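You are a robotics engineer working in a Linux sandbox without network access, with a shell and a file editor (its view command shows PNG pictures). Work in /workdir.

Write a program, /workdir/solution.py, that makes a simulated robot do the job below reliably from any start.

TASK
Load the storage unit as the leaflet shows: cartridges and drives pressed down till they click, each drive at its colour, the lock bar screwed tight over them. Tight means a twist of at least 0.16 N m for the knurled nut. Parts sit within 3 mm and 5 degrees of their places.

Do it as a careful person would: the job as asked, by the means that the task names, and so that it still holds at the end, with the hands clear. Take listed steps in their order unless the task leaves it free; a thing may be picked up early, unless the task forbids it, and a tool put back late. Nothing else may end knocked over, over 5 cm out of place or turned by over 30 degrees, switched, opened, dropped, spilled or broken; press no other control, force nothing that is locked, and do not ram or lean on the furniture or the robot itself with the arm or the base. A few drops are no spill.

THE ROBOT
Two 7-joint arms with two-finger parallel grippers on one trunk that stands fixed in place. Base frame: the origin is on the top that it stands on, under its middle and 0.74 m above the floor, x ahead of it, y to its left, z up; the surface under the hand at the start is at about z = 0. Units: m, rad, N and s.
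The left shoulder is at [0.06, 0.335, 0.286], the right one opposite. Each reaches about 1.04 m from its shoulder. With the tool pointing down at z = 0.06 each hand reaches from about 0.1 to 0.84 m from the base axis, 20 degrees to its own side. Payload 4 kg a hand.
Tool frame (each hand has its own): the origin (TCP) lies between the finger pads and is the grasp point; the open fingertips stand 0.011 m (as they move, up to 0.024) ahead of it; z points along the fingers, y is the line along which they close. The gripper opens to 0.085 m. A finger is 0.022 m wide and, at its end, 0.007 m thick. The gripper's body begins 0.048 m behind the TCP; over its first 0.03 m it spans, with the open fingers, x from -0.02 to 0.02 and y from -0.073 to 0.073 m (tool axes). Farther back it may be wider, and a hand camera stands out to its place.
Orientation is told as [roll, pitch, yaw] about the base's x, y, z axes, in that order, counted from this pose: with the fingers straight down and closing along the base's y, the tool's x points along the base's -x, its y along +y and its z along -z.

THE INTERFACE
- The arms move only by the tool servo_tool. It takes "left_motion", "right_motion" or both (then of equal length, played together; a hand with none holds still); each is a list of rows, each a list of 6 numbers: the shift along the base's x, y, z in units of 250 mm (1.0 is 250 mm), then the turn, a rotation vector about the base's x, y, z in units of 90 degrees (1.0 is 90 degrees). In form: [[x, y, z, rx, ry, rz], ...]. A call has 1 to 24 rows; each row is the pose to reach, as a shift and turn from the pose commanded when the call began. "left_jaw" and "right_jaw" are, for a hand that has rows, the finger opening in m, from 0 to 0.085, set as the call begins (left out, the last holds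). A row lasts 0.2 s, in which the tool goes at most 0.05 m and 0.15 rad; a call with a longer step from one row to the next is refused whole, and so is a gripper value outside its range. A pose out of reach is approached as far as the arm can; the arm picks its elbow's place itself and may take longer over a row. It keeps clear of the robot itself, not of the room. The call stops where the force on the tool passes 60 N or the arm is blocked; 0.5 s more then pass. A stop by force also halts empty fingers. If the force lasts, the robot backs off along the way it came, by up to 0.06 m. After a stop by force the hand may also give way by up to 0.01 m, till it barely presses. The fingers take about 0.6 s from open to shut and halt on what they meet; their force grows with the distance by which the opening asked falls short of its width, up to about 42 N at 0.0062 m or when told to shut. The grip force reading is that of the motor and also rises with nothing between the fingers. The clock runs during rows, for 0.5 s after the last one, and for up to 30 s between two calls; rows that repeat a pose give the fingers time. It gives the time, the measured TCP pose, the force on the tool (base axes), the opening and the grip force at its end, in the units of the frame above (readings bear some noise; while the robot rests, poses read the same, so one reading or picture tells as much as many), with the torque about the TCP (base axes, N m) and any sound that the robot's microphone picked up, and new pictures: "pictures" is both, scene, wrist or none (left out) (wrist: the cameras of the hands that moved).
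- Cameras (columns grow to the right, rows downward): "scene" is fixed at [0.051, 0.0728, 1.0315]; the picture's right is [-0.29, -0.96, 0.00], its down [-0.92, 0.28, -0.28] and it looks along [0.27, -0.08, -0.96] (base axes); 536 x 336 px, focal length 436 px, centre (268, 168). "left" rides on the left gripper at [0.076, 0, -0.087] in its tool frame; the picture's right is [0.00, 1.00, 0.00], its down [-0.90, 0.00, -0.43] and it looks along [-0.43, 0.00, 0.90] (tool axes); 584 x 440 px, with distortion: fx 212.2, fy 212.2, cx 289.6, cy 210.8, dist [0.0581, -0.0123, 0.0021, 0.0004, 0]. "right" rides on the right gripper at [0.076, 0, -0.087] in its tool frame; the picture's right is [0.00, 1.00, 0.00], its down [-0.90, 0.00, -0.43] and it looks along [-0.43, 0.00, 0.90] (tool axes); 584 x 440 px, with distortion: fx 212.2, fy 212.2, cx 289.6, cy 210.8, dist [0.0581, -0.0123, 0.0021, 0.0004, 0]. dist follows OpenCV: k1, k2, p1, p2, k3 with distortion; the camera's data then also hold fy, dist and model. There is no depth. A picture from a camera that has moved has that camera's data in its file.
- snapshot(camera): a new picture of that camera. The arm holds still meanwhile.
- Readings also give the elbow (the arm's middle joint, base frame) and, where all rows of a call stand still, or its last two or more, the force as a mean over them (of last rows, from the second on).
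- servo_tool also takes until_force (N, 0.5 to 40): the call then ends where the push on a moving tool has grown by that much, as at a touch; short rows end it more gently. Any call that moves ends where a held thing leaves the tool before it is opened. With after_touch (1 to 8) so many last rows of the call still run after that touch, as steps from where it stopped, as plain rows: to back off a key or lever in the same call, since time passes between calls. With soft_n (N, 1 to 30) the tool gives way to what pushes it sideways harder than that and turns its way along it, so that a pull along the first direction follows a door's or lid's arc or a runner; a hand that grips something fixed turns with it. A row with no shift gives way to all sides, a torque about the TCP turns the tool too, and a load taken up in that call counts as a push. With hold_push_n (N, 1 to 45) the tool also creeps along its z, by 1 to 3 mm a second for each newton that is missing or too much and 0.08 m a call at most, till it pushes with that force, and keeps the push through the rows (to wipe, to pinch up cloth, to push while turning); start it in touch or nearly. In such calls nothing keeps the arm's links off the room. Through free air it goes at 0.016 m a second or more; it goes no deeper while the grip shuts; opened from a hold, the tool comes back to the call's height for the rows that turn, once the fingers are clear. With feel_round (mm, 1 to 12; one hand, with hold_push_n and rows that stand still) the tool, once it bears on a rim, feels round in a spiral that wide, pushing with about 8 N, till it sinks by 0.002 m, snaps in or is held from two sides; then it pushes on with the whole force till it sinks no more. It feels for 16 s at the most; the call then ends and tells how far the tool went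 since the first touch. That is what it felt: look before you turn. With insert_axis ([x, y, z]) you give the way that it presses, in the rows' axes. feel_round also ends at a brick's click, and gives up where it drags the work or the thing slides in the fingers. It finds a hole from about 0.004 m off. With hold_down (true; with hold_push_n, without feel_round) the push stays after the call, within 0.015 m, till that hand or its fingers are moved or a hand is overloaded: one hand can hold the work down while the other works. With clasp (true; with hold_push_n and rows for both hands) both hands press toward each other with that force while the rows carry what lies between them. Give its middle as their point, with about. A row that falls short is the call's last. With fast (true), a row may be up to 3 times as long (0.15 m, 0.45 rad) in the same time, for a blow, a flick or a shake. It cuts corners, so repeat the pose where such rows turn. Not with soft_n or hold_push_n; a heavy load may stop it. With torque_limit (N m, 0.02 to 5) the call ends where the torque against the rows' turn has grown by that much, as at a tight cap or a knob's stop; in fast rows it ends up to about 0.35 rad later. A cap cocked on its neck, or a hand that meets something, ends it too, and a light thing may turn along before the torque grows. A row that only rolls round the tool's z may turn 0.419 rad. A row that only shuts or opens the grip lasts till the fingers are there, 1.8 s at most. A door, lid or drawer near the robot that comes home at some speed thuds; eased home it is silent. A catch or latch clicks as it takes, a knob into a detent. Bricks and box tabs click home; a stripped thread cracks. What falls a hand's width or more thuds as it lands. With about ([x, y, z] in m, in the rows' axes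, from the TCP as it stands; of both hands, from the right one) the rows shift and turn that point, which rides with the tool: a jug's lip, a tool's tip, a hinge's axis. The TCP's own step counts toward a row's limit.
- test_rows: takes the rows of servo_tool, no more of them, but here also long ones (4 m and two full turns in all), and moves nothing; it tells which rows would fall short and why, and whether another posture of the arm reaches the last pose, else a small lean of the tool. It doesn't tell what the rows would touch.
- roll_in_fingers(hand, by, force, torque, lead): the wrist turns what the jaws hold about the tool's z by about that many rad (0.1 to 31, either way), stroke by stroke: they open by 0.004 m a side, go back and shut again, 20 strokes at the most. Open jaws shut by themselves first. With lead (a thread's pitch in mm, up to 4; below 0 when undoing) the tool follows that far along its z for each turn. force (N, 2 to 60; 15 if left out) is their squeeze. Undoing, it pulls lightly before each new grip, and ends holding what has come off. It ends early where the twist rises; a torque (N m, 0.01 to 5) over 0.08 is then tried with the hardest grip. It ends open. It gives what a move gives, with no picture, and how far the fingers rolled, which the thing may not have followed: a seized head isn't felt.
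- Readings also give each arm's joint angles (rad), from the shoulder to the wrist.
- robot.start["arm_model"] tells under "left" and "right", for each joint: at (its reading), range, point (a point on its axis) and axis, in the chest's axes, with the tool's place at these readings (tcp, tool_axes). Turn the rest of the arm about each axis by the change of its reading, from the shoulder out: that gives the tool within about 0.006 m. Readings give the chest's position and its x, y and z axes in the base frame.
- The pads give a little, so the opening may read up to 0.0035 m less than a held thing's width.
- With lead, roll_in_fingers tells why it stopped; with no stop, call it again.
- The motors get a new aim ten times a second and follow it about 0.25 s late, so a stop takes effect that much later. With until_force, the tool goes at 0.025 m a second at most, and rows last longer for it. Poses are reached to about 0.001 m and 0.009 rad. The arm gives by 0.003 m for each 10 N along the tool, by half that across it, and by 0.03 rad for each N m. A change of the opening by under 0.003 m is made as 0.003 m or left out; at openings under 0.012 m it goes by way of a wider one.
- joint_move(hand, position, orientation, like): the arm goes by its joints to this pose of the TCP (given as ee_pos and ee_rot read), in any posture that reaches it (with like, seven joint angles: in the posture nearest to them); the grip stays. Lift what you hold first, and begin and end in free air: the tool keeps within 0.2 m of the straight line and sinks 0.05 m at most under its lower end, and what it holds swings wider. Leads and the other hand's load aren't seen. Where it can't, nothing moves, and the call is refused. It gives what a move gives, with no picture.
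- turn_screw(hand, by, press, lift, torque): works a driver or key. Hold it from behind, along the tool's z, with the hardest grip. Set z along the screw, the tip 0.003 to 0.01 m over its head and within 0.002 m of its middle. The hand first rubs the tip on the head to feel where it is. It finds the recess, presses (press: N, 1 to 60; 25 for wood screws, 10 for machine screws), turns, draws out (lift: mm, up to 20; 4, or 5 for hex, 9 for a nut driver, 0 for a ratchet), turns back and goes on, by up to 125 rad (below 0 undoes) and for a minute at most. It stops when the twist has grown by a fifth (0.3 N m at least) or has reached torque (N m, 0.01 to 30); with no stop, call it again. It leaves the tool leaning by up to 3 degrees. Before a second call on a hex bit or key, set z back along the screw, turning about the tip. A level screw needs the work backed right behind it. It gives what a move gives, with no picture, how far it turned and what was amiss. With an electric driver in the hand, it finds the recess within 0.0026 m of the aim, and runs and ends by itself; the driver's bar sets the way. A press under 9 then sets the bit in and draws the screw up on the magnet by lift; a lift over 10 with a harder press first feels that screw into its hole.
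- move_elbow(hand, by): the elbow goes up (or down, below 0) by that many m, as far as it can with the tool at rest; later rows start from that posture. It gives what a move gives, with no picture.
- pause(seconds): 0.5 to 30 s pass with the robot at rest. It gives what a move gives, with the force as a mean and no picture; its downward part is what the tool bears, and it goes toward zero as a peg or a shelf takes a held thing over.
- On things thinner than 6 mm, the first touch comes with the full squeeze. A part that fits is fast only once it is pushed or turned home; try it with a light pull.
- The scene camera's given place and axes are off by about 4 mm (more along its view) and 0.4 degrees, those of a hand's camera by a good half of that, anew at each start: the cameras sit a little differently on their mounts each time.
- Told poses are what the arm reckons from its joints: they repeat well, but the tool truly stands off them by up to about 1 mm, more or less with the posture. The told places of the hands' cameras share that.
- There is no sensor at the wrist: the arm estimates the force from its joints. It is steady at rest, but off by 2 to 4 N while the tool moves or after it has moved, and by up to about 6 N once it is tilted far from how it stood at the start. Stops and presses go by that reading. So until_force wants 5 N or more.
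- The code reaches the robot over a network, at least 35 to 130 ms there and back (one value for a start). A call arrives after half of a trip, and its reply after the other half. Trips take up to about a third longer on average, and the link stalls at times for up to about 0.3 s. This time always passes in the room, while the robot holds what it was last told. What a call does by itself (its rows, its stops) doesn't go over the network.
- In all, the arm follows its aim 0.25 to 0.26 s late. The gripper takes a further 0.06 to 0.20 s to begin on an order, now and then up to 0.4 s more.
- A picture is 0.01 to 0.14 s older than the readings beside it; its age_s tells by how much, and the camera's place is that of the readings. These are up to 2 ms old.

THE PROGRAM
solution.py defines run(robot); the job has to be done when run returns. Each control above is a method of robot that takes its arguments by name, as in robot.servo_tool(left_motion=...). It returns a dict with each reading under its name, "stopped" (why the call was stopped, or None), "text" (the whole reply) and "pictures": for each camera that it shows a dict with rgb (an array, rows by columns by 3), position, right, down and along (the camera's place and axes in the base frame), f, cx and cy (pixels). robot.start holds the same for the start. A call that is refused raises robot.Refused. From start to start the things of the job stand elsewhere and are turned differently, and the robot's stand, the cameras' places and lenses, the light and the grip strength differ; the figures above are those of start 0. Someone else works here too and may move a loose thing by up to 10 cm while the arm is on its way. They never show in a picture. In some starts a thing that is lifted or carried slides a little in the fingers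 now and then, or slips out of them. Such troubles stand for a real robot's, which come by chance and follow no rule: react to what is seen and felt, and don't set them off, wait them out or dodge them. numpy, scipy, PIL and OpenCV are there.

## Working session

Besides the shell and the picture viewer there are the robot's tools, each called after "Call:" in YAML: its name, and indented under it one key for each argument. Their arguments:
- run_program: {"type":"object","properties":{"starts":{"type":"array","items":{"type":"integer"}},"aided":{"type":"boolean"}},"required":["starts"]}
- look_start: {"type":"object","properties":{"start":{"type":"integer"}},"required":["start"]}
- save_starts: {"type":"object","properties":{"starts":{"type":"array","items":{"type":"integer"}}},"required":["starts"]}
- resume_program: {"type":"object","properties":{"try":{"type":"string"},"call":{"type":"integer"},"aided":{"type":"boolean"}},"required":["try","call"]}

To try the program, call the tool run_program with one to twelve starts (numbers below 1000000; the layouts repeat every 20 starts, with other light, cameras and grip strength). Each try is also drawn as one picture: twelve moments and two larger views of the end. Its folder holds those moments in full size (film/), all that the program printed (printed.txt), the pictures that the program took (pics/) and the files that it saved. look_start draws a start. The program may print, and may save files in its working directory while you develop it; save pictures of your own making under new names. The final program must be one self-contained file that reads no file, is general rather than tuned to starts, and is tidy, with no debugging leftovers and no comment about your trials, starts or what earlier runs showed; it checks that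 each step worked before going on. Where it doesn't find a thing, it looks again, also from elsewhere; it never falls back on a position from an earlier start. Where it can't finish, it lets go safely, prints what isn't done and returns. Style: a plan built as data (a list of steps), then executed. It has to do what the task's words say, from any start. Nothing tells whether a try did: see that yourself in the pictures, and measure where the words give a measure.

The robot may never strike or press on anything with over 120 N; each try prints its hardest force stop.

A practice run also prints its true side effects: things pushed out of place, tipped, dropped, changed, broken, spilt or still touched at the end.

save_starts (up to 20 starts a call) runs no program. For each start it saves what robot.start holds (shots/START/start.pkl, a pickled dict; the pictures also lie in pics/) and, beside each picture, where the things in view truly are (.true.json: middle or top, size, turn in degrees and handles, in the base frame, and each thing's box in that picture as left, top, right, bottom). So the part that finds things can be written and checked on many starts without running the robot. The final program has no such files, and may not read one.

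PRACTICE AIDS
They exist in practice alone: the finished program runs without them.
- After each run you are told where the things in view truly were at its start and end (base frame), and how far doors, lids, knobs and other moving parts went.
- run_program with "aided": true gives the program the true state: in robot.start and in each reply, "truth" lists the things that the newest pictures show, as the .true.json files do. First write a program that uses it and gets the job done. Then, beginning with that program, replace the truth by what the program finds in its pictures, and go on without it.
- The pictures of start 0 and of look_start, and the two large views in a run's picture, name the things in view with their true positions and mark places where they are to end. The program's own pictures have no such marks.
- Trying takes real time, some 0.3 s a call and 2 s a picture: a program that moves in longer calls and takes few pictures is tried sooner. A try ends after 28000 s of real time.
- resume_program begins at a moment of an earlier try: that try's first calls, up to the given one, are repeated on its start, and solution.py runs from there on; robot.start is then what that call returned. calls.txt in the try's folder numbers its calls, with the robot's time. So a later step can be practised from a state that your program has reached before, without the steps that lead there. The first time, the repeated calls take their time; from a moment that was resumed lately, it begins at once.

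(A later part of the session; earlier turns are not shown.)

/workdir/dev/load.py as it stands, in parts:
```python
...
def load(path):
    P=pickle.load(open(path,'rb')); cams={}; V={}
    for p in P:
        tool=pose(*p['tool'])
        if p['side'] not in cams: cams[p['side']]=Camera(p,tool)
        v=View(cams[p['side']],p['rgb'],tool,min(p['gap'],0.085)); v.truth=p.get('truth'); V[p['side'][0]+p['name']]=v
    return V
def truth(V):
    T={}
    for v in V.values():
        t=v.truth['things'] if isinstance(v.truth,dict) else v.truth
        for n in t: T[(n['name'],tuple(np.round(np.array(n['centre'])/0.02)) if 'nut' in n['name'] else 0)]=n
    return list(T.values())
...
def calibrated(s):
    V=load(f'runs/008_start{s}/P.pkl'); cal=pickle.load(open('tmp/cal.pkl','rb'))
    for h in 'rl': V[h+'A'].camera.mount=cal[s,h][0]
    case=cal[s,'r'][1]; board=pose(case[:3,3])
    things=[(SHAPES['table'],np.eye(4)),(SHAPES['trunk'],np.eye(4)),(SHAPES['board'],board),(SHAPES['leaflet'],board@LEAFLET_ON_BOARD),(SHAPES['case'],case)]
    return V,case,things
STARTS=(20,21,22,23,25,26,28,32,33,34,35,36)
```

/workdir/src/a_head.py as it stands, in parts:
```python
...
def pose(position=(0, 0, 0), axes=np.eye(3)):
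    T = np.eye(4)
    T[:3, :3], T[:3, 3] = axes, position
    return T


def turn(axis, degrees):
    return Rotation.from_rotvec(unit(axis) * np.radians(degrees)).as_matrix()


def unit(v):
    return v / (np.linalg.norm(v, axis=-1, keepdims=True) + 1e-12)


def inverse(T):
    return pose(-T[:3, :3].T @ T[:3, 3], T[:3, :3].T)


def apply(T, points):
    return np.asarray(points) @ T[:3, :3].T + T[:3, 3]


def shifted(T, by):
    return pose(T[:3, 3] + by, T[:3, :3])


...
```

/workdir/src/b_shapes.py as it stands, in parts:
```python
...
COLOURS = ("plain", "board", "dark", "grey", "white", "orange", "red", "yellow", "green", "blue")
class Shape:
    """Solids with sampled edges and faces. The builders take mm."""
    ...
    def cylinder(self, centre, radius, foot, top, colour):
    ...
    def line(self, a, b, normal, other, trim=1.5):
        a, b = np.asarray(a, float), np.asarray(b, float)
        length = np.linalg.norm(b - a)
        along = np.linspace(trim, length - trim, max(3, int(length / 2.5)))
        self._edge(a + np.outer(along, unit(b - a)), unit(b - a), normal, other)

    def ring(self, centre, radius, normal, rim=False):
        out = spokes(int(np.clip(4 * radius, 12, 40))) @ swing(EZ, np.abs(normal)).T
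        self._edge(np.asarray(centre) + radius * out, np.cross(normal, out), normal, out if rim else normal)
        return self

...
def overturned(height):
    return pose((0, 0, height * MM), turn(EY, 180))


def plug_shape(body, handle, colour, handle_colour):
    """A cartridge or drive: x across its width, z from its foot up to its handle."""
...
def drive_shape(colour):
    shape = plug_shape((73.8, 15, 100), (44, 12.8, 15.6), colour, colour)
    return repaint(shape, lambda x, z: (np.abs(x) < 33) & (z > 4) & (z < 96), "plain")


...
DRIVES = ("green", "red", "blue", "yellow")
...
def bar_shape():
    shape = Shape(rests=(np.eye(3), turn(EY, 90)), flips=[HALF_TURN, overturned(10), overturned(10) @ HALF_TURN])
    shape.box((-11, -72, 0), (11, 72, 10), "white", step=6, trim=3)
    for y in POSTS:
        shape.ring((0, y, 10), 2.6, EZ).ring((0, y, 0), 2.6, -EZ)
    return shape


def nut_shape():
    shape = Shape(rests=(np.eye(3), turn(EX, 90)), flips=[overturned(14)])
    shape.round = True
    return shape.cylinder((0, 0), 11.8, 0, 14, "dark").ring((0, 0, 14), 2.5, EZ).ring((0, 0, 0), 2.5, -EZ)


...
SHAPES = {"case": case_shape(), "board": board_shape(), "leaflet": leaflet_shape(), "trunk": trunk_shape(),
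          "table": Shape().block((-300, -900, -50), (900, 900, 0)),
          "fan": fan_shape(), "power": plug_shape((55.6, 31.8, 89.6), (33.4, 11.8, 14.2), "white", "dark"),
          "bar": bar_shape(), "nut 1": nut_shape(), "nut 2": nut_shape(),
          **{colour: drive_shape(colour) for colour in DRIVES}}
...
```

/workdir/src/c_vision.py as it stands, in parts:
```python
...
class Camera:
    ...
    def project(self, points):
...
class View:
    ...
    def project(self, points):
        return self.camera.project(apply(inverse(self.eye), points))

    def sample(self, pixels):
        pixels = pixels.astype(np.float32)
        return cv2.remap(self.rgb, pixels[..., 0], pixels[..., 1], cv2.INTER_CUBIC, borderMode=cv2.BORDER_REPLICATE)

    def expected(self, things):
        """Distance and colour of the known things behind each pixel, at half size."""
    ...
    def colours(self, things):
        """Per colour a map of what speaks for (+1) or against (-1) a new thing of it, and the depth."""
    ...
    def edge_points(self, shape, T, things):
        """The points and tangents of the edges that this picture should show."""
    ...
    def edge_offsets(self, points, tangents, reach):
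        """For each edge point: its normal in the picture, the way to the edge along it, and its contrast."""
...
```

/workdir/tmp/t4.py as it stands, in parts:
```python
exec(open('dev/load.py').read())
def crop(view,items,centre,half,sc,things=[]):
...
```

View /workdir/tmp/a.png

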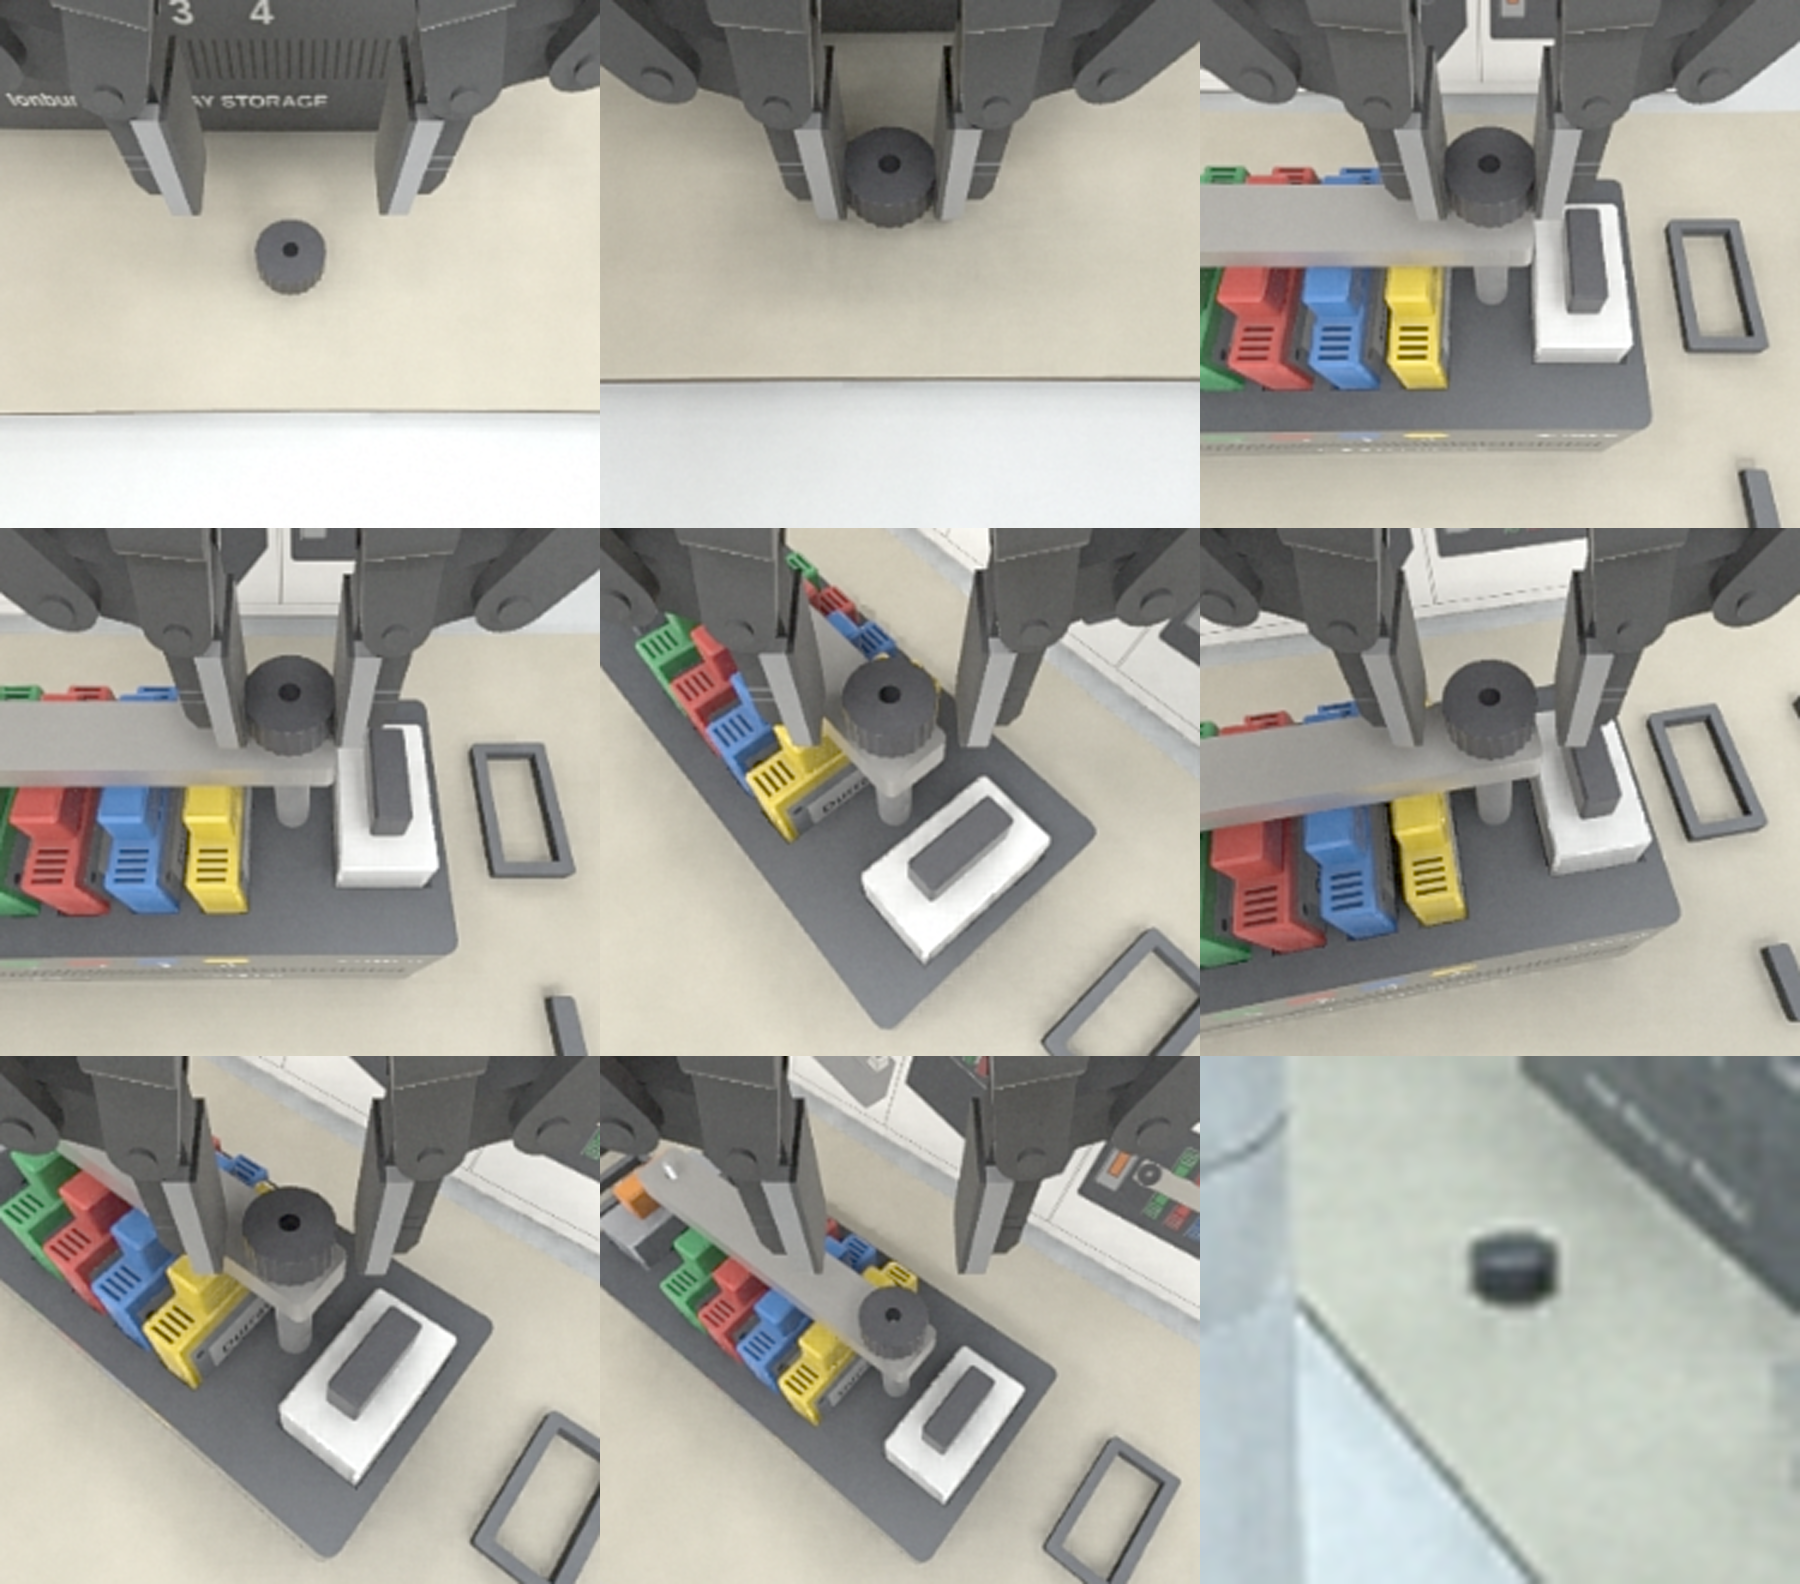

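```bash
cd /workdir && cat > tmp/t5.py <<'E'
exec(open('dev/load.py').read())
from scipy.optimize import minimize
D={s:calibrated(s) for s in STARTS}
def cost(shape,inst):
    r=[]
    for views,T,things in inst:
        T,_=fit(views,shape,T,things,RESTING,reaches=(2,1.5))
        for v in views:
            p,t=v.edge_points(shape,T,things)
            if len(p):
                n,o,c=v.edge_offsets(p,t,1.5); r.append(np.where(c>8,np.minimum(np.abs(o),1.0)**2,1.0))
    return np.concatenate(r).mean()
def tune(build,p,inst,steps=(1,0.5,0.25)):
    p=np.array(p,float); best=cost(build(*p),inst); print('start',p,best)
    for st in steps:
        for i in range(len(p)):
            for sg in (1,-1):
                moved=False
                while True:
                    q=p.copy(); q[i]+=sg*st; c=cost(build(*q),inst)
                    if c<best-1e-4: p,best,moved=q,c,True
                    else: break
                if moved: break
        print(p,round(best,3),flush=True)
def nut(r,foot,top,hole):
    s=Shape(); s.cylinder((0,0),r,foot,top,'dark').ring((0,0,top),hole,EZ); return s
inst=[]
for s,(V,case,things) in D.items():
    for t in truth(V):
        if 'nut' in t['name'] and t['tilt']==0:
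            T=pose(np.array(t['centre'])-(0,0,0.007))
            inst.append(([V[k] for k in ('rD','rC','rB')],T,things+[(SHAPES['blue'],shifted(case,(0,y*MM,0.006))) for y in (164,216,268,320)]))
tune(nut,(11.8,3,14,2.5),inst)
def bar(w,l,h,r):
    s=Shape(); s.box((-w/2,-l/2,10-h),(w/2,l/2,10),'white',trim=3)
    for y in POSTS: s.ring((0,y,10),r,EZ)
    return s
inst=[([V[k] for k in ('rD','rE','rB')],shifted(pose(case[:3,3]),(-.075,-.22,.015)),things) for V,case,things in D.values()]
tune(bar,(22,144,10,2.6),inst)
def drv(w,t,h,hw,ht,H): return plug_shape((w,t,h),(hw,ht,H-h),'red','red')
inst=[([V[k] for k in ('lA','lB','lC','lF')],shifted(pose(case[:3,3]),(0,.164,.006)),things) for V,case,things in D.values()]
tune(drv,(73.8,15,100,44,12.8,115.6),inst)
E
time python3 tmp/t5.py
```

```text
start [11.8  3.  14.   2.5] 0.12954035858388194
[11.8  4.  14.   2.5] 0.118
[11.8  4.  14.   2.5] 0.118
[11.8   3.75 14.    2.25] 0.113
start [ 22.  144.   10.    2.6] 0.2750972162391993
[ 22.  144.    9.    2.6] 0.272
[ 22.5 144.5   9.    2.1] 0.256
[ 22.25 144.5    9.     2.1 ] 0.254
start [ 73.8  15.  100.   44.   12.8 115.6] 0.3090150633147402
[ 72.8  14.  101.   43.   12.8 114.6] 0.245
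[ 72.8  14.  100.   43.   12.8 114.6] 0.226
[ 73.05  14.   100.    43.    13.05 114.85] 0.222
real	0m31.098s
user	0m30.955s
sys	0m0.284s
```

```bash
cd /workdir && python3 - <<'E'
s=open('src/b_shapes.py').read()
s=s.replace('''    shape = Shape(rests=(np.eye(3), turn(EX, 90)), flips=[overturned(14)])
    shape.round = True
    return shape.cylinder((0, 0), 11.8, 0, 14, "dark").ring((0, 0, 14), 2.5, EZ).ring((0, 0, 0), 2.5, -EZ)''',
'''    """A knurled head on a narrower collar."""
    shape = Shape(rests=(np.eye(3), turn(EX, 90), turn(EX, 180)))
    shape.round = True
    shape.cylinder((0, 0), 8, 0, 4, "dark").ring((0, 0, 0), 2.3, -EZ)
    return shape.cylinder((0, 0), 11.8, 4, 14, "dark").ring((0, 0, 14), 2.3, EZ)''')
s=s.replace("plug_shape((73.8, 15, 100), (44, 12.8, 15.6), colour, colour)","plug_shape((73.2, 14.2, 100), (43.2, 13, 15), colour, colour)")
s=s.replace("shape.ring((0, y, 10), 2.6, EZ).ring((0, y, 0), 2.6, -EZ)","shape.ring((0, y, 10), 2.3, EZ).ring((0, y, 0), 2.3, -EZ)")
open('src/b_shapes.py','w').write(s)
E
cat > tmp/t6.py <<'E'
exec(open('dev/load.py').read())
# reference poses of all parts, seeded from the true centres
out={}
for s in STARTS:
    V,case,things=calibrated(s); tr=truth(V); k=0
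    for t in tr:
        n=t['name'].split()[0]; c=np.array(t['centre'])
        if n in DRIVES: out[s,n]=pose(c-(0,0,.058))
        if n=='lock': out[s,'bar']=pose(c-(0,0,.005))
        if n=='knurled': k+=1; out[s,f'nut {k}']=pose(c-(0,0,.007))
        if n in('fan','power'):
            sh=SHAPES[n]; best=[]
            for yaw in range(0,360,8):
                R=turn(EZ,yaw)@(turn(EX,90) if t['tilt']>45 else np.eye(3)); T=pose(c-R@sh.middle,R)
                best.append(fit([V[k] for k in('rA','rB','rE','rC')],sh,T,things,RESTING*(.2,.2,1,1,1,1),reaches=(3,2,1.5)))
            T,sup=max(best,key=lambda f:f[1]); out[s,n]=T
            print(s,n,t['tilt'],t['foot_top_z'],((apply(T,sh.middle)-c)*1e3).round(1),round(sup,2))
pickle.dump(out,open('tmp/ref.pkl','wb'))
E
python3 tmp/t6.py
cat > tmp/t7.py <<'E'
exec(open('dev/load.py').read())
ref=pickle.load(open('tmp/ref.pkl','rb')); S={}
for s in STARTS:
    V,case,things=calibrated(s); parts={n:(SHAPES[n],T) for (k,n),T in ref.items() if k==s}; allt=things+list(parts.values())
    for v in V.values():
        maps,depth=v.colours(allt)
        def feats(px):
            r,g,b=np.log((px+8)/(v.board+8)).T; return np.c_[(r+g+b)/3,b-(r+g)/2,r-g,g-b]
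        for n,(sh,T) in parts.items():
            sk=sh.skin[sh.skin[:,7]>0]; p=apply(T,sk[:,:3]); nz=sk[:,3:6]@T[:3,:3].T; sight=unit(v.eye[:3,3]-p); px=v.project(p)
            ok=((px>3)&(px<v.camera.size-3)).all(1)&((nz*sight).sum(1)>0.3); uv=(px/2).astype(int)*ok[:,None]
            ok&=np.linalg.norm(v.eye[:3,3]-p,axis=1)<depth[uv[:,1],uv[:,0]]+0.008
            for i in np.flatnonzero(ok): S.setdefault((n.split()[0],COLOURS[int(sk[i,7])],'top' if nz[i,2]>.5 else 'side'),[]).append(feats(v.rgb[int(px[i,1]+.5),int(px[i,0]+.5)][None])[0])
        d,beh=v.expected(allt); sm=cv2.resize(v.rgb,d.shape[::-1],interpolation=cv2.INTER_AREA)
        m=cv2.erode((beh==1).astype(np.uint8),np.ones((5,5)))>0; S.setdefault(('board','',''),[]).extend(feats(sm[m][::20]))
        P=v.eye[:3,3]+(v.camera.rays@v.eye[:3,:3].T)*d[...,None]; m=(np.abs(P[...,2]-.001)<.001)&(P[...,0]>.1)&(P[...,0]<.5)&(np.abs(P[...,1])<.6)
        m=cv2.erode(m.astype(np.uint8),np.ones((5,5)))>0; S.setdefault(('table','',''),[]).extend(feats(sm[m][::20]))
for k in sorted(S):
    a=np.array(S[k]); q=np.percentile(a,(5,25,50,75,95),axis=0)
    print(f'{" ".join(k):22s}{len(a):6d} light',q[:,0].round(2),'blue',q[:,1].round(2),'red',q[[0,2,4],2].round(2),'g-b',q[[0,2,4],3].round(2))
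pickle.dump(S,open('tmp/colstats.pkl','wb'))
E
python3 tmp/t7.py
```

```text
20 fan 90 [0.006, 0.032] [ 1.4  0.5 -0. ] 0.71
20 power 90 [0.006, 0.038] [ 0.6  1.6 -0. ] 0.85
21 fan 90 [0.006, 0.032] [ 0.8  0.2 -0. ] 0.65
21 power 90 [0.006, 0.038] [-0.3  1.7 -0. ] 0.79
22 fan 90 [0.006, 0.032] [-0.3 -0.1 -0. ] 0.81
22 power 90 [0.006, 0.038] [ 0.  2. -0.] 0.83
23 fan 0 [0.006, 0.11] [-0.5  0.1 -0. ] 0.87
23 power 0 [0.006, 0.11] [-0.8  0.6 -0. ] 0.85
25 fan 90 [0.006, 0.032] [ 0.5  0.1 -0. ] 0.61
25 power 90 [0.006, 0.038] [ 0.1 -1.  -0. ] 0.89
26 fan 90 [0.006, 0.032] [1.1 0.1 0. ] 0.7
26 power 90 [0.006, 0.038] [ 0.4  0.9 -0. ] 0.73
28 fan 89 [0.006, 0.034] [-0.1  0.1 -0. ] 0.76
28 power 90 [0.006, 0.038] [ 1.4  0.9 -0. ] 0.81
32 fan 90 [0.006, 0.032] [-0.5 -0.9  0. ] 0.76
32 power 90 [0.006, 0.038] [-1.2 -0.2 -0. ] 0.83
33 fan 90 [0.006, 0.032] [ 0.4 -1.  -0. ] 0.8
33 power 0 [0.006, 0.11] [-0.1  0.3 -0. ] 0.87
34 fan 0 [0.006, 0.11] [ 0.2  0.6 -0. ] 0.81
34 power 90 [0.006, 0.038] [-0.2  0.4 -0. ] 0.89
35 fan 0 [0.006, 0.11] [ 0.2  0.9 -0. ] 0.61
35 power 90 [0.006, 0.038] [-1.1 -0.3  0. ] 0.84
36 fan 89 [0.006, 0.034] [-0.  -0.5 -0. ] 0.73
36 power 0 [0.006, 0.11] [-0.7  0.2 -0. ] 0.83
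bar white side           898 light [-0.75 -0.59 -0.44 -0.28  0.08] blue [-0.04 -0.02  0.01  0.05  0.11] red [-0.03  0.    0.03] g-b [-0.1  -0.01  0.04]
bar white top           7489 light [0.01 0.21 0.37 0.48 0.57] blue [0.1  0.11 0.12 0.14 0.18] red [-0.07 -0.04 -0.02] g-b [-0.15 -0.1  -0.08]
blue blue side          1310 light [-1.05 -0.97 -0.88 -0.72 -0.41] blue [0.75 0.86 0.95 1.   1.05] red [-0.72 -0.61 -0.38] g-b [-0.7  -0.64 -0.55]
blue blue top           1702 light [-1.15 -0.57 -0.43 -0.35 -0.21] blue [0.77 0.9  0.94 0.97 1.02] red [-0.68 -0.59 -0.4 ] g-b [-0.7  -0.65 -0.57]
board                  65413 light [-0.35 -0.1   0.01  0.09  0.23] blue [-0.03 -0.01 -0.    0.01  0.02] red [-0.02  0.    0.01] g-b [-0.01  0.    0.02]
fan grey side           1384 light [-1.53 -1.18 -0.79 -0.57 -0.27] blue [-0.05  0.06  0.1   0.14  0.17] red [-0.07 -0.03  0.09] g-b [-0.15 -0.09  0.03]
fan grey top            2613 light [-0.73 -0.24 -0.13 -0.05  0.09] blue [0.14 0.17 0.18 0.19 0.21] red [-0.08 -0.06 -0.03] g-b [-0.18 -0.15 -0.12]
fan orange side          300 light [-1.25 -1.07 -0.94 -0.74 -0.5 ] blue [-1.15 -0.98 -0.85 -0.61 -0.31] red [0.31 0.55 0.62] g-b [0.14 0.58 0.86]
fan orange top           617 light [-0.77 -0.45 -0.35 -0.23 -0.11] blue [-1.11 -0.98 -0.86 -0.74 -0.61] red [0.4  0.52 0.57] g-b [0.38 0.6  0.82]
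green green side        1065 light [-1.27 -1.19 -1.12 -1.   -0.58] blue [-0.05 -0.02 -0.01  0.01  0.03] red [-0.85 -0.76 -0.58] g-b [0.32 0.38 0.44]
green green top         1581 light [-1.32 -0.66 -0.54 -0.47 -0.35] blue [-0.04 -0.    0.01  0.02  0.03] red [-0.87 -0.79 -0.58] g-b [0.28 0.38 0.46]
nut dark side            793 light [-1.75 -1.54 -1.35 -1.08 -0.66] blue [-0.08 -0.    0.05  0.13  0.2 ] red [-0.08 -0.01  0.05] g-b [-0.17 -0.05  0.06]
nut dark top            3404 light [-1.18 -0.83 -0.61 -0.43 -0.21] blue [0.08 0.16 0.18 0.19 0.21] red [-0.07 -0.04 -0.  ] g-b [-0.19 -0.16 -0.08]
power dark side          234 light [-1.75 -1.47 -1.35 -1.25 -0.99] blue [-0.02  0.05  0.11  0.14  0.18] red [-0.07 -0.02  0.04] g-b [-0.16 -0.1   0.02]
power dark top           382 light [-1.13 -0.96 -0.84 -0.73 -0.48] blue [0.12 0.16 0.18 0.19 0.21] red [-0.08 -0.05 -0.01] g-b [-0.19 -0.16 -0.11]
power white side        3032 light [-0.73 -0.44 -0.27 -0.15  0.13] blue [0.03 0.06 0.08 0.1  0.12] red [-0.04 -0.02  0.  ] g-b [-0.11 -0.07 -0.02]
power white top         3497 light [0.18 0.3  0.37 0.43 0.53] blue [0.11 0.13 0.14 0.16 0.2 ] red [-0.09 -0.04 -0.01] g-b [-0.17 -0.12 -0.1 ]
red red side             357 light [-1.3  -1.22 -1.16 -1.08 -0.61] blue [-0.59 -0.54 -0.5  -0.46 -0.32] red [0.7  0.98 1.09] g-b [-0.05  0.02  0.07]
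red red top              380 light [-1.35 -0.87 -0.67 -0.59 -0.51] blue [-0.53 -0.48 -0.45 -0.37 -0.27] red [0.71 0.97 1.11] g-b [-0.09 -0.04  0.  ]
table                  22551 light [-0.2   0.05  0.26  0.34  0.48] blue [0.13 0.15 0.16 0.16 0.18] red [-0.07 -0.06 -0.04] g-b [-0.14 -0.13 -0.11]
yellow yellow side       900 light [-0.96 -0.88 -0.81 -0.71 -0.34] blue [-1.4  -1.28 -1.2  -1.1  -0.9 ] red [0.1  0.13 0.15] g-b [0.85 1.13 1.33]
yellow yellow top       1028 light [-1.18 -0.4  -0.22 -0.15 -0.05] blue [-1.73 -1.21 -1.13 -0.97 -0.7 ] red [0.08 0.12 0.19] g-b [0.65 1.07 1.62]
```

```bash
cd /workdir && cat >> dev/load.py <<'E'
def wire(view,things,sc=2,gamma=0.7,col=(255,0,255),im=None):
    if im is None: im=cv2.resize((255*(np.clip(view.rgb[...,::-1],0,255)/255.)**gamma).astype(np.uint8),None,fx=sc,fy=sc,interpolation=cv2.INTER_CUBIC)
    for shape,T in things:
        for low,high,_ in shape.solids:
            c=np.array(list(itertools.product(*zip(low,high))))
            for i,j in itertools.combinations(range(8),2):
                if (c[i]!=c[j]).sum()==1:
                    p=apply(T,np.linspace(c[i],c[j],20)); loc=apply(inverse(view.eye),p); p=p[(loc[:,2]>0.01)&(np.abs(loc[:,:2]).max(1)<1.7*loc[:,2])]
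                    if len(p)>1: cv2.polylines(im,[((view.project(p)+0.5)*sc-0.5).round().astype(np.int32)],False,col,1)
    return im
E
cat > tmp/t8.py <<'E'
exec(open('dev/load.py').read())
V,case,things=calibrated(22)
a=[wire(V[k],things[1:4],sc=1.5)[::-1,::-1] for k in ('rE','rC','lF')]
a.append(wire(V['rA'],things[1:4]+[V['rA'].hand],sc=1.5)[::-1,::-1])
cv2.imwrite('tmp/a.png',np.vstack([np.hstack(a[:2]),np.hstack(a[2:])]))
E
python3 tmp/t8.py
```

```text
(no output)
```

View /workdir/tmp/a.png

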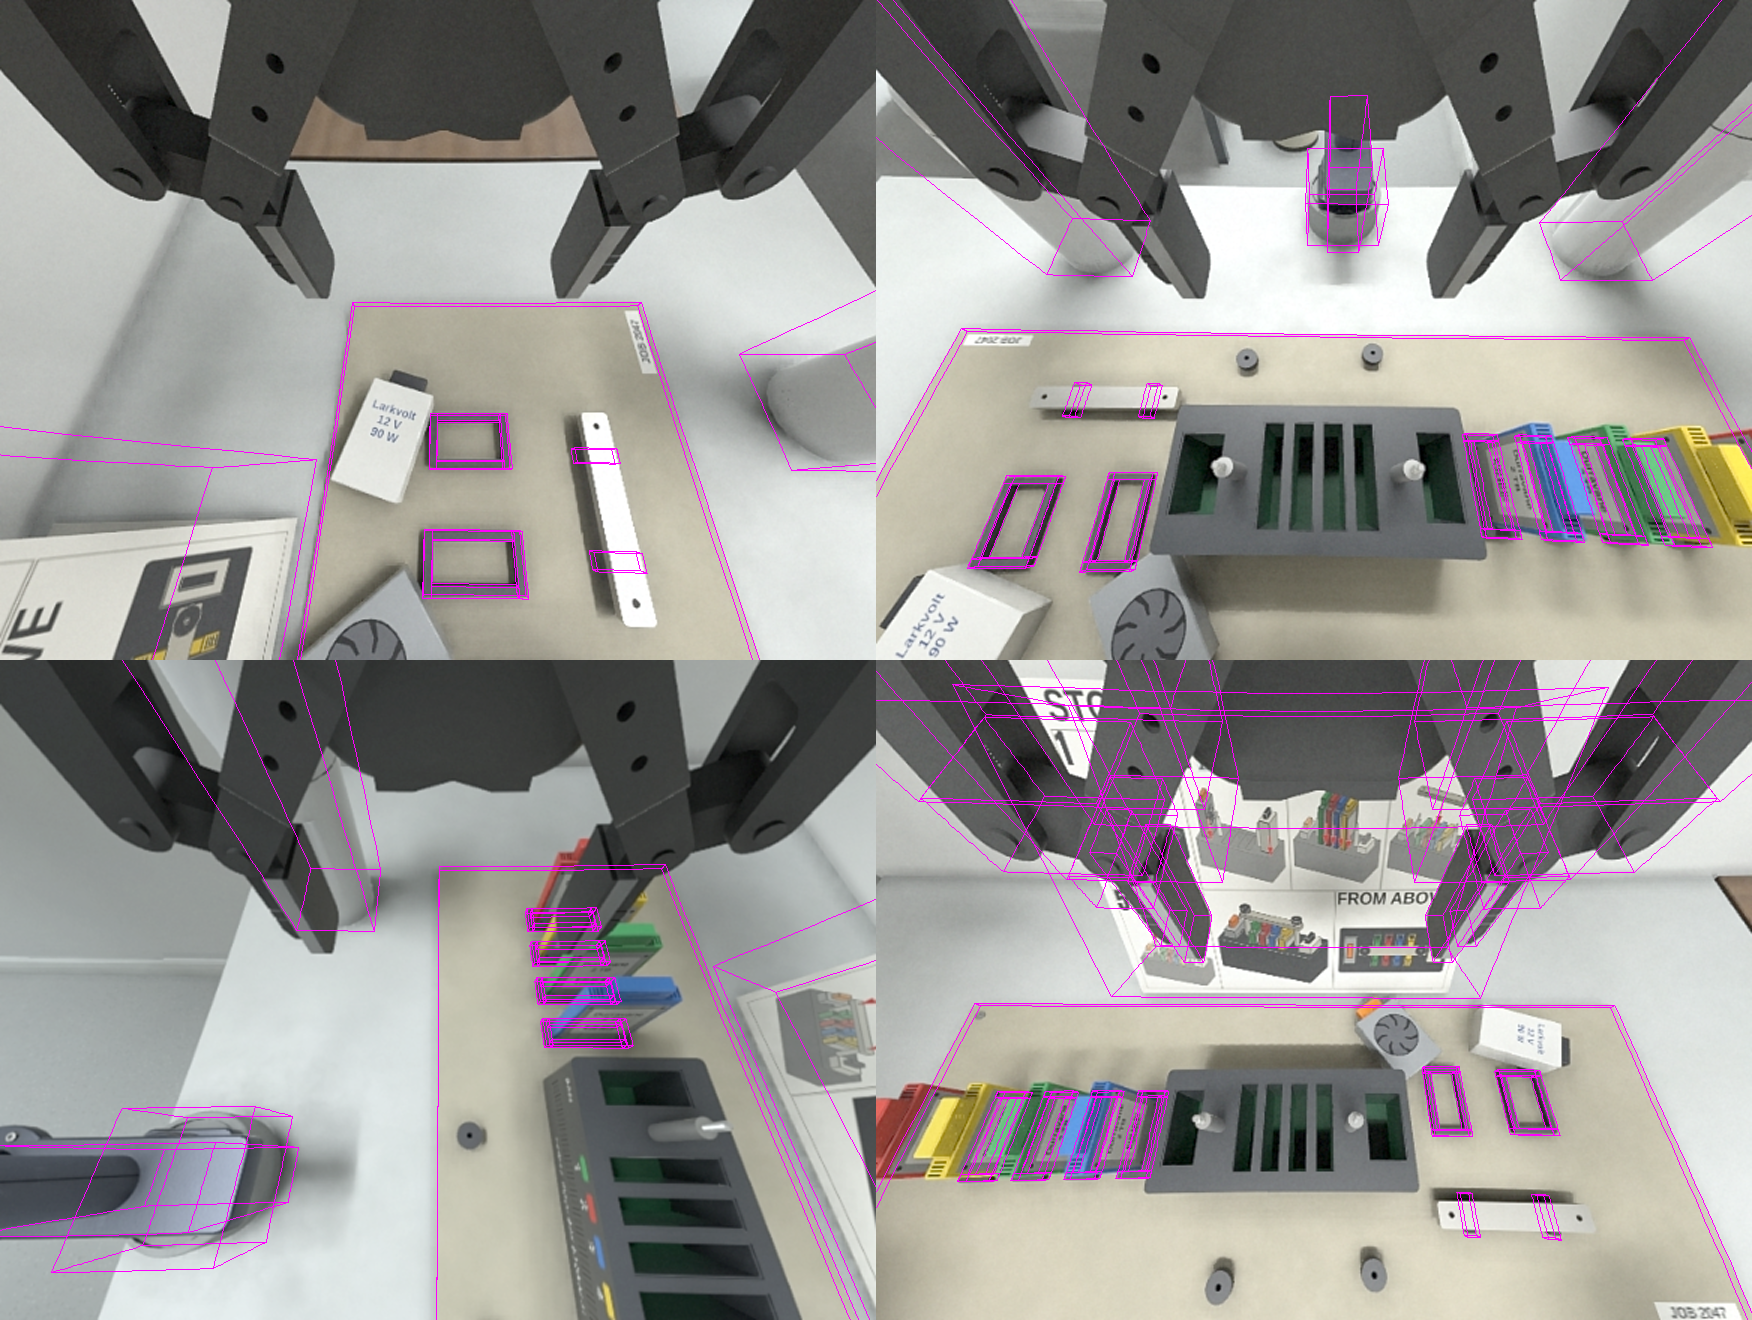

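```bash
cd /workdir && python3 - <<'E'
import pickle,numpy as np
np.set_printoptions(precision=3,suppress=True,linewidth=200)
s=pickle.load(open('shots/0/start.pkl','rb'))
print([k for k in s if k!='pictures'])
m=s['arm_model']
for h in ('left','right'):
    print(h,m[h] if not isinstance(m[h],dict) else {k:v for k,v in m[h].items()})
print(s['chest position'],s['chest axes'])
for st in (20,21,33):
    for p in pickle.load(open(f'runs/008_start{st}/P.pkl','rb')): print(st,p['side'],p['name'],p['tool'][0],np.array(p['q']))
E
cat runs/008_start21/printed.txt | cut -c1-900; grep -h -i -m3 "would fall short" -r runs/*/printed.txt | cut -c1-700 | head -5
```

```text
['stopped', 'text', 't', 'left_ee_pos', 'left_ee_rot', 'left_wrist_force', 'left_ft_torque', 'left_finger_gap', 'left_grip_force', 'left_joint angles', 'left_elbow', 'right_ee_pos', 'right_ee_rot', 'right_wrist_force', 'right_ft_torque', 'right_finger_gap', 'right_grip_force', 'right_joint angles', 'right_elbow', 'chest position', 'chest axes', 'arm_model']
left {'at': [-0.03421, 0.11816, -0.35832, 1.64445, 0.04189, 1.38579, 2.81138], 'range': [[-3.05433, 3.05433], [-2.19911, 2.19911], [-3.05433, 3.05433], [0.03491, 2.53073], [-3.05433, 3.05433], [-2.04204, 2.04204], [-3.05433, 3.05433]], 'point': [[0.06, 0.33, -0.1283], [0.0598, 0.3354, 0.0], [0.0844, 0.3426, 0.2089], [0.1072, 0.3374, 0.4181], [0.299, 0.265, 0.3802], [0.3975, 0.2312, 0.3608], [0.3976, 0.2309, 0.1934]], 'axis': [[0.0, 0.0, -1.0], [-0.0341, 0.9994, 0.0], [0.1178, 0.004, 0.993], [0.316, 0.9479, -0.0413], [0.9302, -0.3181, -0.1832], [0.3236, 0.9462, -0.0002], [0.0006, -0.0004, -1.0]], 'slides': [False, False, False, False, False, False, False], 'tcp': [0.3976, 0.2309, 0.0513], 'tool_axes': [[-1.0, -0.0008, -0.0006], [-0.0008, 1.0, -0.0004], [0.0006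, -0.0004, -1.0]]}
right {'at': [0.13806, 0.10053, -0.4948, 1.52559, 0.04852, 1.52681, 2.50909], 'range': [[-3.05433, 3.05433], [-2.19911, 2.19911], [-3.05433, 3.05433], [0.03491, 2.53073], [-3.05433, 3.05433], [-2.04204, 2.04204], [-3.05433, 3.05433]], 'point': [[0.06, -0.33, -0.1283], [0.0607, -0.3353, 0.0], [0.0825, -0.3387, 0.2094], [0.0997, -0.3307, 0.419], [0.2638, -0.2024, 0.4103], [0.349, -0.1396, 0.4057], [0.3491, -0.1395, 0.2383]], 'axis': [[0.0, 0.0, 1.0], [-0.1377, 0.9905, 0.0], [-0.0993, -0.0138, -0.995], [-0.5892, 0.8066, 0.0476], [-0.8055, -0.591, 0.0431], [-0.5916, 0.8063, -0.0009], [-0.0013, 0.0002, 1.0]], 'slides': [False, False, False, False, False, False, False], 'tcp': [0.3493, -0.1395, 0.0962], 'tool_axes': [[-1.0, -0.0005, -0.0013], [-0.0005, 1.0, -0.0002], [0.0013, -0.0002, -1.0]]}
[-0.0002, 0.0001, 0.2857] [[1.0, 0.0004, 0.0], [-0.0004, 1.0, 0.0], [0.0, 0.0, 1.0]]
20 right A [ 0.404 -0.06   0.31 ] [ 0.18   0.4   -0.719  1.452  0.265  1.386  2.231]
20 right D [ 0.315 -0.03   0.19 ] [ 0.347  0.429 -0.71   1.843  0.333  0.99   1.943]
20 right B [ 0.354 -0.13   0.19 ] [ 0.325  0.279 -0.339  1.963  0.12   0.915  0.846]
20 right E [ 0.414 -0.33   0.22 ] [-0.162  0.218 -0.192  1.918  0.051  1.007  1.52 ]
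20 right C [ 0.295 -0.03   0.26 ] [ 1.211  0.229  0.38   1.77  -0.089  1.166 -0.787]
20 left A [0.385 0.13  0.3  ] [ 2.728 -0.387  1.866  1.695  0.38   1.346  2.213]
20 left B [0.355 0.07  0.19 ] [ 3.061 -0.541  2.046  1.881  0.548  1.066  0.332]
20 left C [0.313 0.035 0.217] [ 3.061 -0.703  1.676  1.861  0.738  1.278 -1.396]
20 left F [0.207 0.095 0.247] [ 2.99  -0.834  1.141  2.089  0.737  1.503 -0.316]
21 right A [ 0.405 -0.06   0.309] [ 0.115  0.431 -0.833  1.45   0.319  1.4    2.183]
21 right D [ 0.315 -0.03   0.19 ] [ 0.284  0.457 -0.806  1.843  0.389  1.005  1.89 ]
21 right B [ 0.355 -0.13   0.19 ] [ 0.251  0.295 -0.424  1.958  0.148  0.922  0.817]
21 right E [ 0.415 -0.331  0.219] [-0.243  0.232 -0.288  1.911  0.077  1.012  1.491]
21 right C [ 0.295 -0.03   0.26 ] [ 1.185  0.227  0.351  1.77  -0.086  1.162 -0.792]
21 left A [0.385 0.13  0.3  ] [ 2.731 -0.386  1.873  1.693  0.377  1.346  2.215]
21 left B [0.355 0.07  0.19 ] [ 3.063 -0.538  2.049  1.883  0.548  1.065  0.328]
21 left C [0.313 0.035 0.217] [ 3.065 -0.695  1.684  1.859  0.731  1.276 -1.393]
21 left F [0.209 0.096 0.247] [ 2.979 -0.831  1.145  2.089  0.733  1.494 -0.302]
33 right A [ 0.405 -0.06   0.31 ] [ 0.182  0.403 -0.721  1.447  0.269  1.391  2.232]
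33 right D [ 0.315 -0.03   0.19 ] [ 0.346  0.433 -0.712  1.84   0.335  0.993  1.944]
33 right B [ 0.355 -0.13   0.19 ] [ 0.312  0.281 -0.34   1.963  0.11   0.913  0.866]
33 right E [ 0.415 -0.33   0.22 ] [-0.166  0.225 -0.195  1.911  0.051  1.014  1.518]
33 right C [ 0.295 -0.03   0.26 ] [ 1.21   0.227  0.377  1.772 -0.087  1.162 -0.787]
33 left A [0.385 0.13  0.3  ] [-0.291  0.417 -1.203  1.641  0.396  1.361  2.173]
33 left B [0.355 0.07  0.19 ] [ 0.229  0.419 -0.672  1.847  0.314  0.983  0.534]
33 left C [0.305 0.03  0.22 ] [ 0.618  0.304 -0.34   1.817  0.117  1.038 -0.988]
33 left F [0.2  0.09 0.25] [ 0.436  0.019 -0.602  2.042  0.01   1.084  0.525]
## C t: 26.8 | ee_pos: [0.313, 0.0345, 0.2173] | ee_rot: [0.003, 0.004, 2.935] | wrist_force: [-0.4, 2.2, -0.3] | ft_torque: [-0.26, -0.04, 0.14] | finger_gap: 0.0853 | grip_force: 0.0 | left hand out of reach, approached as far as the arm can: row 11 (row 11: joint 1 at its end (1 is at the shoulder); short by 0.004 m and 0.052 rad)
{'stopped': None, 'text': 'right hand would fall short: row 2, 3, 4 (row 2: joint 6 at its end (1 is at the shoulder); short by 0.551 m and 0.0 rad; another posture of the arm reaches the last pose)', 'right hand would fall short': 'row 2, 3, 4 (row 2: joint 6 at its end (1 is at the shoulder); short by 0.551 m and 0.0 rad; another posture of the arm reaches the last pose)', 'pictures': {}}
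```

```bash
cd /workdir && cat >> dev/load.py <<'E'
def topdown(view,z=0.0,x=(-0.1,1.0),y=(-1.0,1.0),res=0.0025):
    X,Y=np.meshgrid(np.arange(x[1],x[0],-res),np.arange(y[1],y[0],-res),indexing='ij')
    P=np.stack([X,Y,X*0+z],-1); loc=apply(inverse(view.eye),P); px=view.camera.project(loc)
    ok=(loc[...,2]>0.01)&(np.abs(loc[...,:2]).max(-1)<1.6*loc[...,2])&(px>0).all(-1)&(px<view.camera.size).all(-1)
    return (np.clip(view.sample(px),0,255)[...,::-1]*ok[...,None]).astype(np.uint8)
E
cat > tmp/t8.py <<'E'
exec(open('dev/load.py').read())
rows=[]
for s in (22,33,36):
    V,case,things=calibrated(s); print(s,case[:3,3]); row=[]
    for k in ('lA','rE'):
        im=topdown(V[k])
        for x in np.arange(0,1.0,0.1): cv2.putText(im,f'{x:.1f}',(400,int((1-x)/.0025)),0,.35,(0,0,255)); cv2.line(im,(0,int((1-x)/.0025)),(800,int((1-x)/.0025)),(0,0,255),1) if abs(x-.7)<.11 else 0
        for y in np.arange(-.8,.9,0.2): cv2.putText(im,f'|{y:.1f}',(int((1-y)/.0025),200),0,.35,(255,0,0))
        row.append(im)
    rows.append(np.hstack(row))
cv2.imwrite('tmp/a.png',np.vstack(rows))
E
python3 tmp/t8.py; python3 - <<'E'
import json,glob
for s in range(20):
    seen={}
    for f in glob.glob(f'/workdir/shots/{s}/pics/*.true.json'):
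        t=json.load(open(f)); t=t['things'] if isinstance(t,dict) else t
        for n in t: seen[(n['name'],tuple(n['centre']))]=n
    c=[k[1] for k in seen if 'case' in k[0]][0]
    print(s,c[:2],' '.join(f"{k[0][:3]}({(k[1][0]-c[0])*1e3:.0f},{(k[1][1]-c[1])*1e3:.0f},t{n['tilt']})" for k,n in seen.items() if 'cartr' in k[0]),' '.join(f"nut({k[1][0]:.3f},{k[1][1]:.3f},t{n['tilt']})" for k,n in seen.items() if 'nut' in k[0]))
E
```

```text
22 [ 0.355 -0.03   0.   ]
33 [ 0.355 -0.03  -0.   ]
36 [ 0.305 -0.08   0.   ]
0 (0.355, -0.03) fan(95,-98,t90) pow(103,-256,t90) nut(0.214,0.111,t0) nut(0.156,0.144,t0)
1 (0.355, -0.03) fan(97,-112,t90) pow(102,-294,t90) nut(0.269,0.276,t0) nut(0.227,0.083,t0)
2 (0.355, -0.03) fan(111,-123,t90) pow(105,-278,t90) nut(0.233,-0.112,t0) nut(0.225,0.030,t0)
3 (0.355, 0.02) fan(35,-180,t0) pow(-21,-291,t0) nut(0.287,0.169,t0) nut(0.284,0.328,t0)
4 (0.355, -0.03) fan(97,-103,t90) pow(35,-270,t0) nut(0.115,-0.023,t0) nut(0.230,0.242,t0)
5 (0.305, -0.08) fan(93,-103,t90) pow(106,-246,t90) nut(0.135,0.093,t12) nut(0.182,-0.142,t0)
6 (0.305, -0.13) fan(102,-124,t90) pow(69,-326,t90) nut(0.233,0.083,t0) nut(0.137,0.078,t31)
7 (0.355, -0.03) fan(98,-110,t90) pow(35,-270,t0) nut(0.226,0.013,t0) nut(0.150,-0.055,t0)
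8 (0.305, -0.13) fan(94,-115,t89) pow(89,-321,t90) nut(0.189,0.203,t0) nut(0.172,-0.047,t0)
9 (0.355, -0.03) fan(35,-180,t0) pow(35,-270,t0) nut(0.212,0.207,t0) nut(0.244,-0.074,t0)
10 (0.355, -0.03) fan(106,-147,t90) pow(35,-270,t0) nut(0.231,0.000,t0) nut(0.212,-0.062,t0)
11 (0.305, -0.08) fan(109,-84,t90) pow(35,-270,t0) nut(0.133,-0.089,t0) nut(0.200,-0.001,t0)
12 (0.305, 0.02) fan(113,-170,t90) pow(26,-329,t90) nut(0.151,0.096,t0) nut(0.140,0.272,t37)
13 (0.355, -0.03) fan(100,-70,t90) pow(35,-270,t0) nut(0.261,0.133,t0) nut(0.121,0.111,t0)
14 (0.355, -0.08) fan(2,-145,t0) pow(100,-248,t90) nut(0.122,-0.089,t0) nut(0.180,0.055,t0)
15 (0.355, -0.13) fan(91,-204,t0) pow(43,-328,t90) nut(0.190,-0.048,t36) nut(0.238,-0.273,t0)
16 (0.305, -0.08) fan(99,-117,t89) pow(35,-270,t0) nut(0.183,-0.007,t0) nut(0.154,0.095,t0)
17 (0.355, -0.08) fan(35,-180,t0) pow(11,-326,t90) nut(0.268,-0.137,t0) nut(0.267,-0.064,t0)
18 (0.355, 0.02) fan(108,-155,t90) pow(110,-245,t90) nut(0.291,0.237,t0) nut(0.219,0.139,t0)
19 (0.355, -0.03) fan(109,-162,t90) pow(103,-299,t90) nut(0.232,-0.023,t0) nut(0.226,0.104,t0)
```

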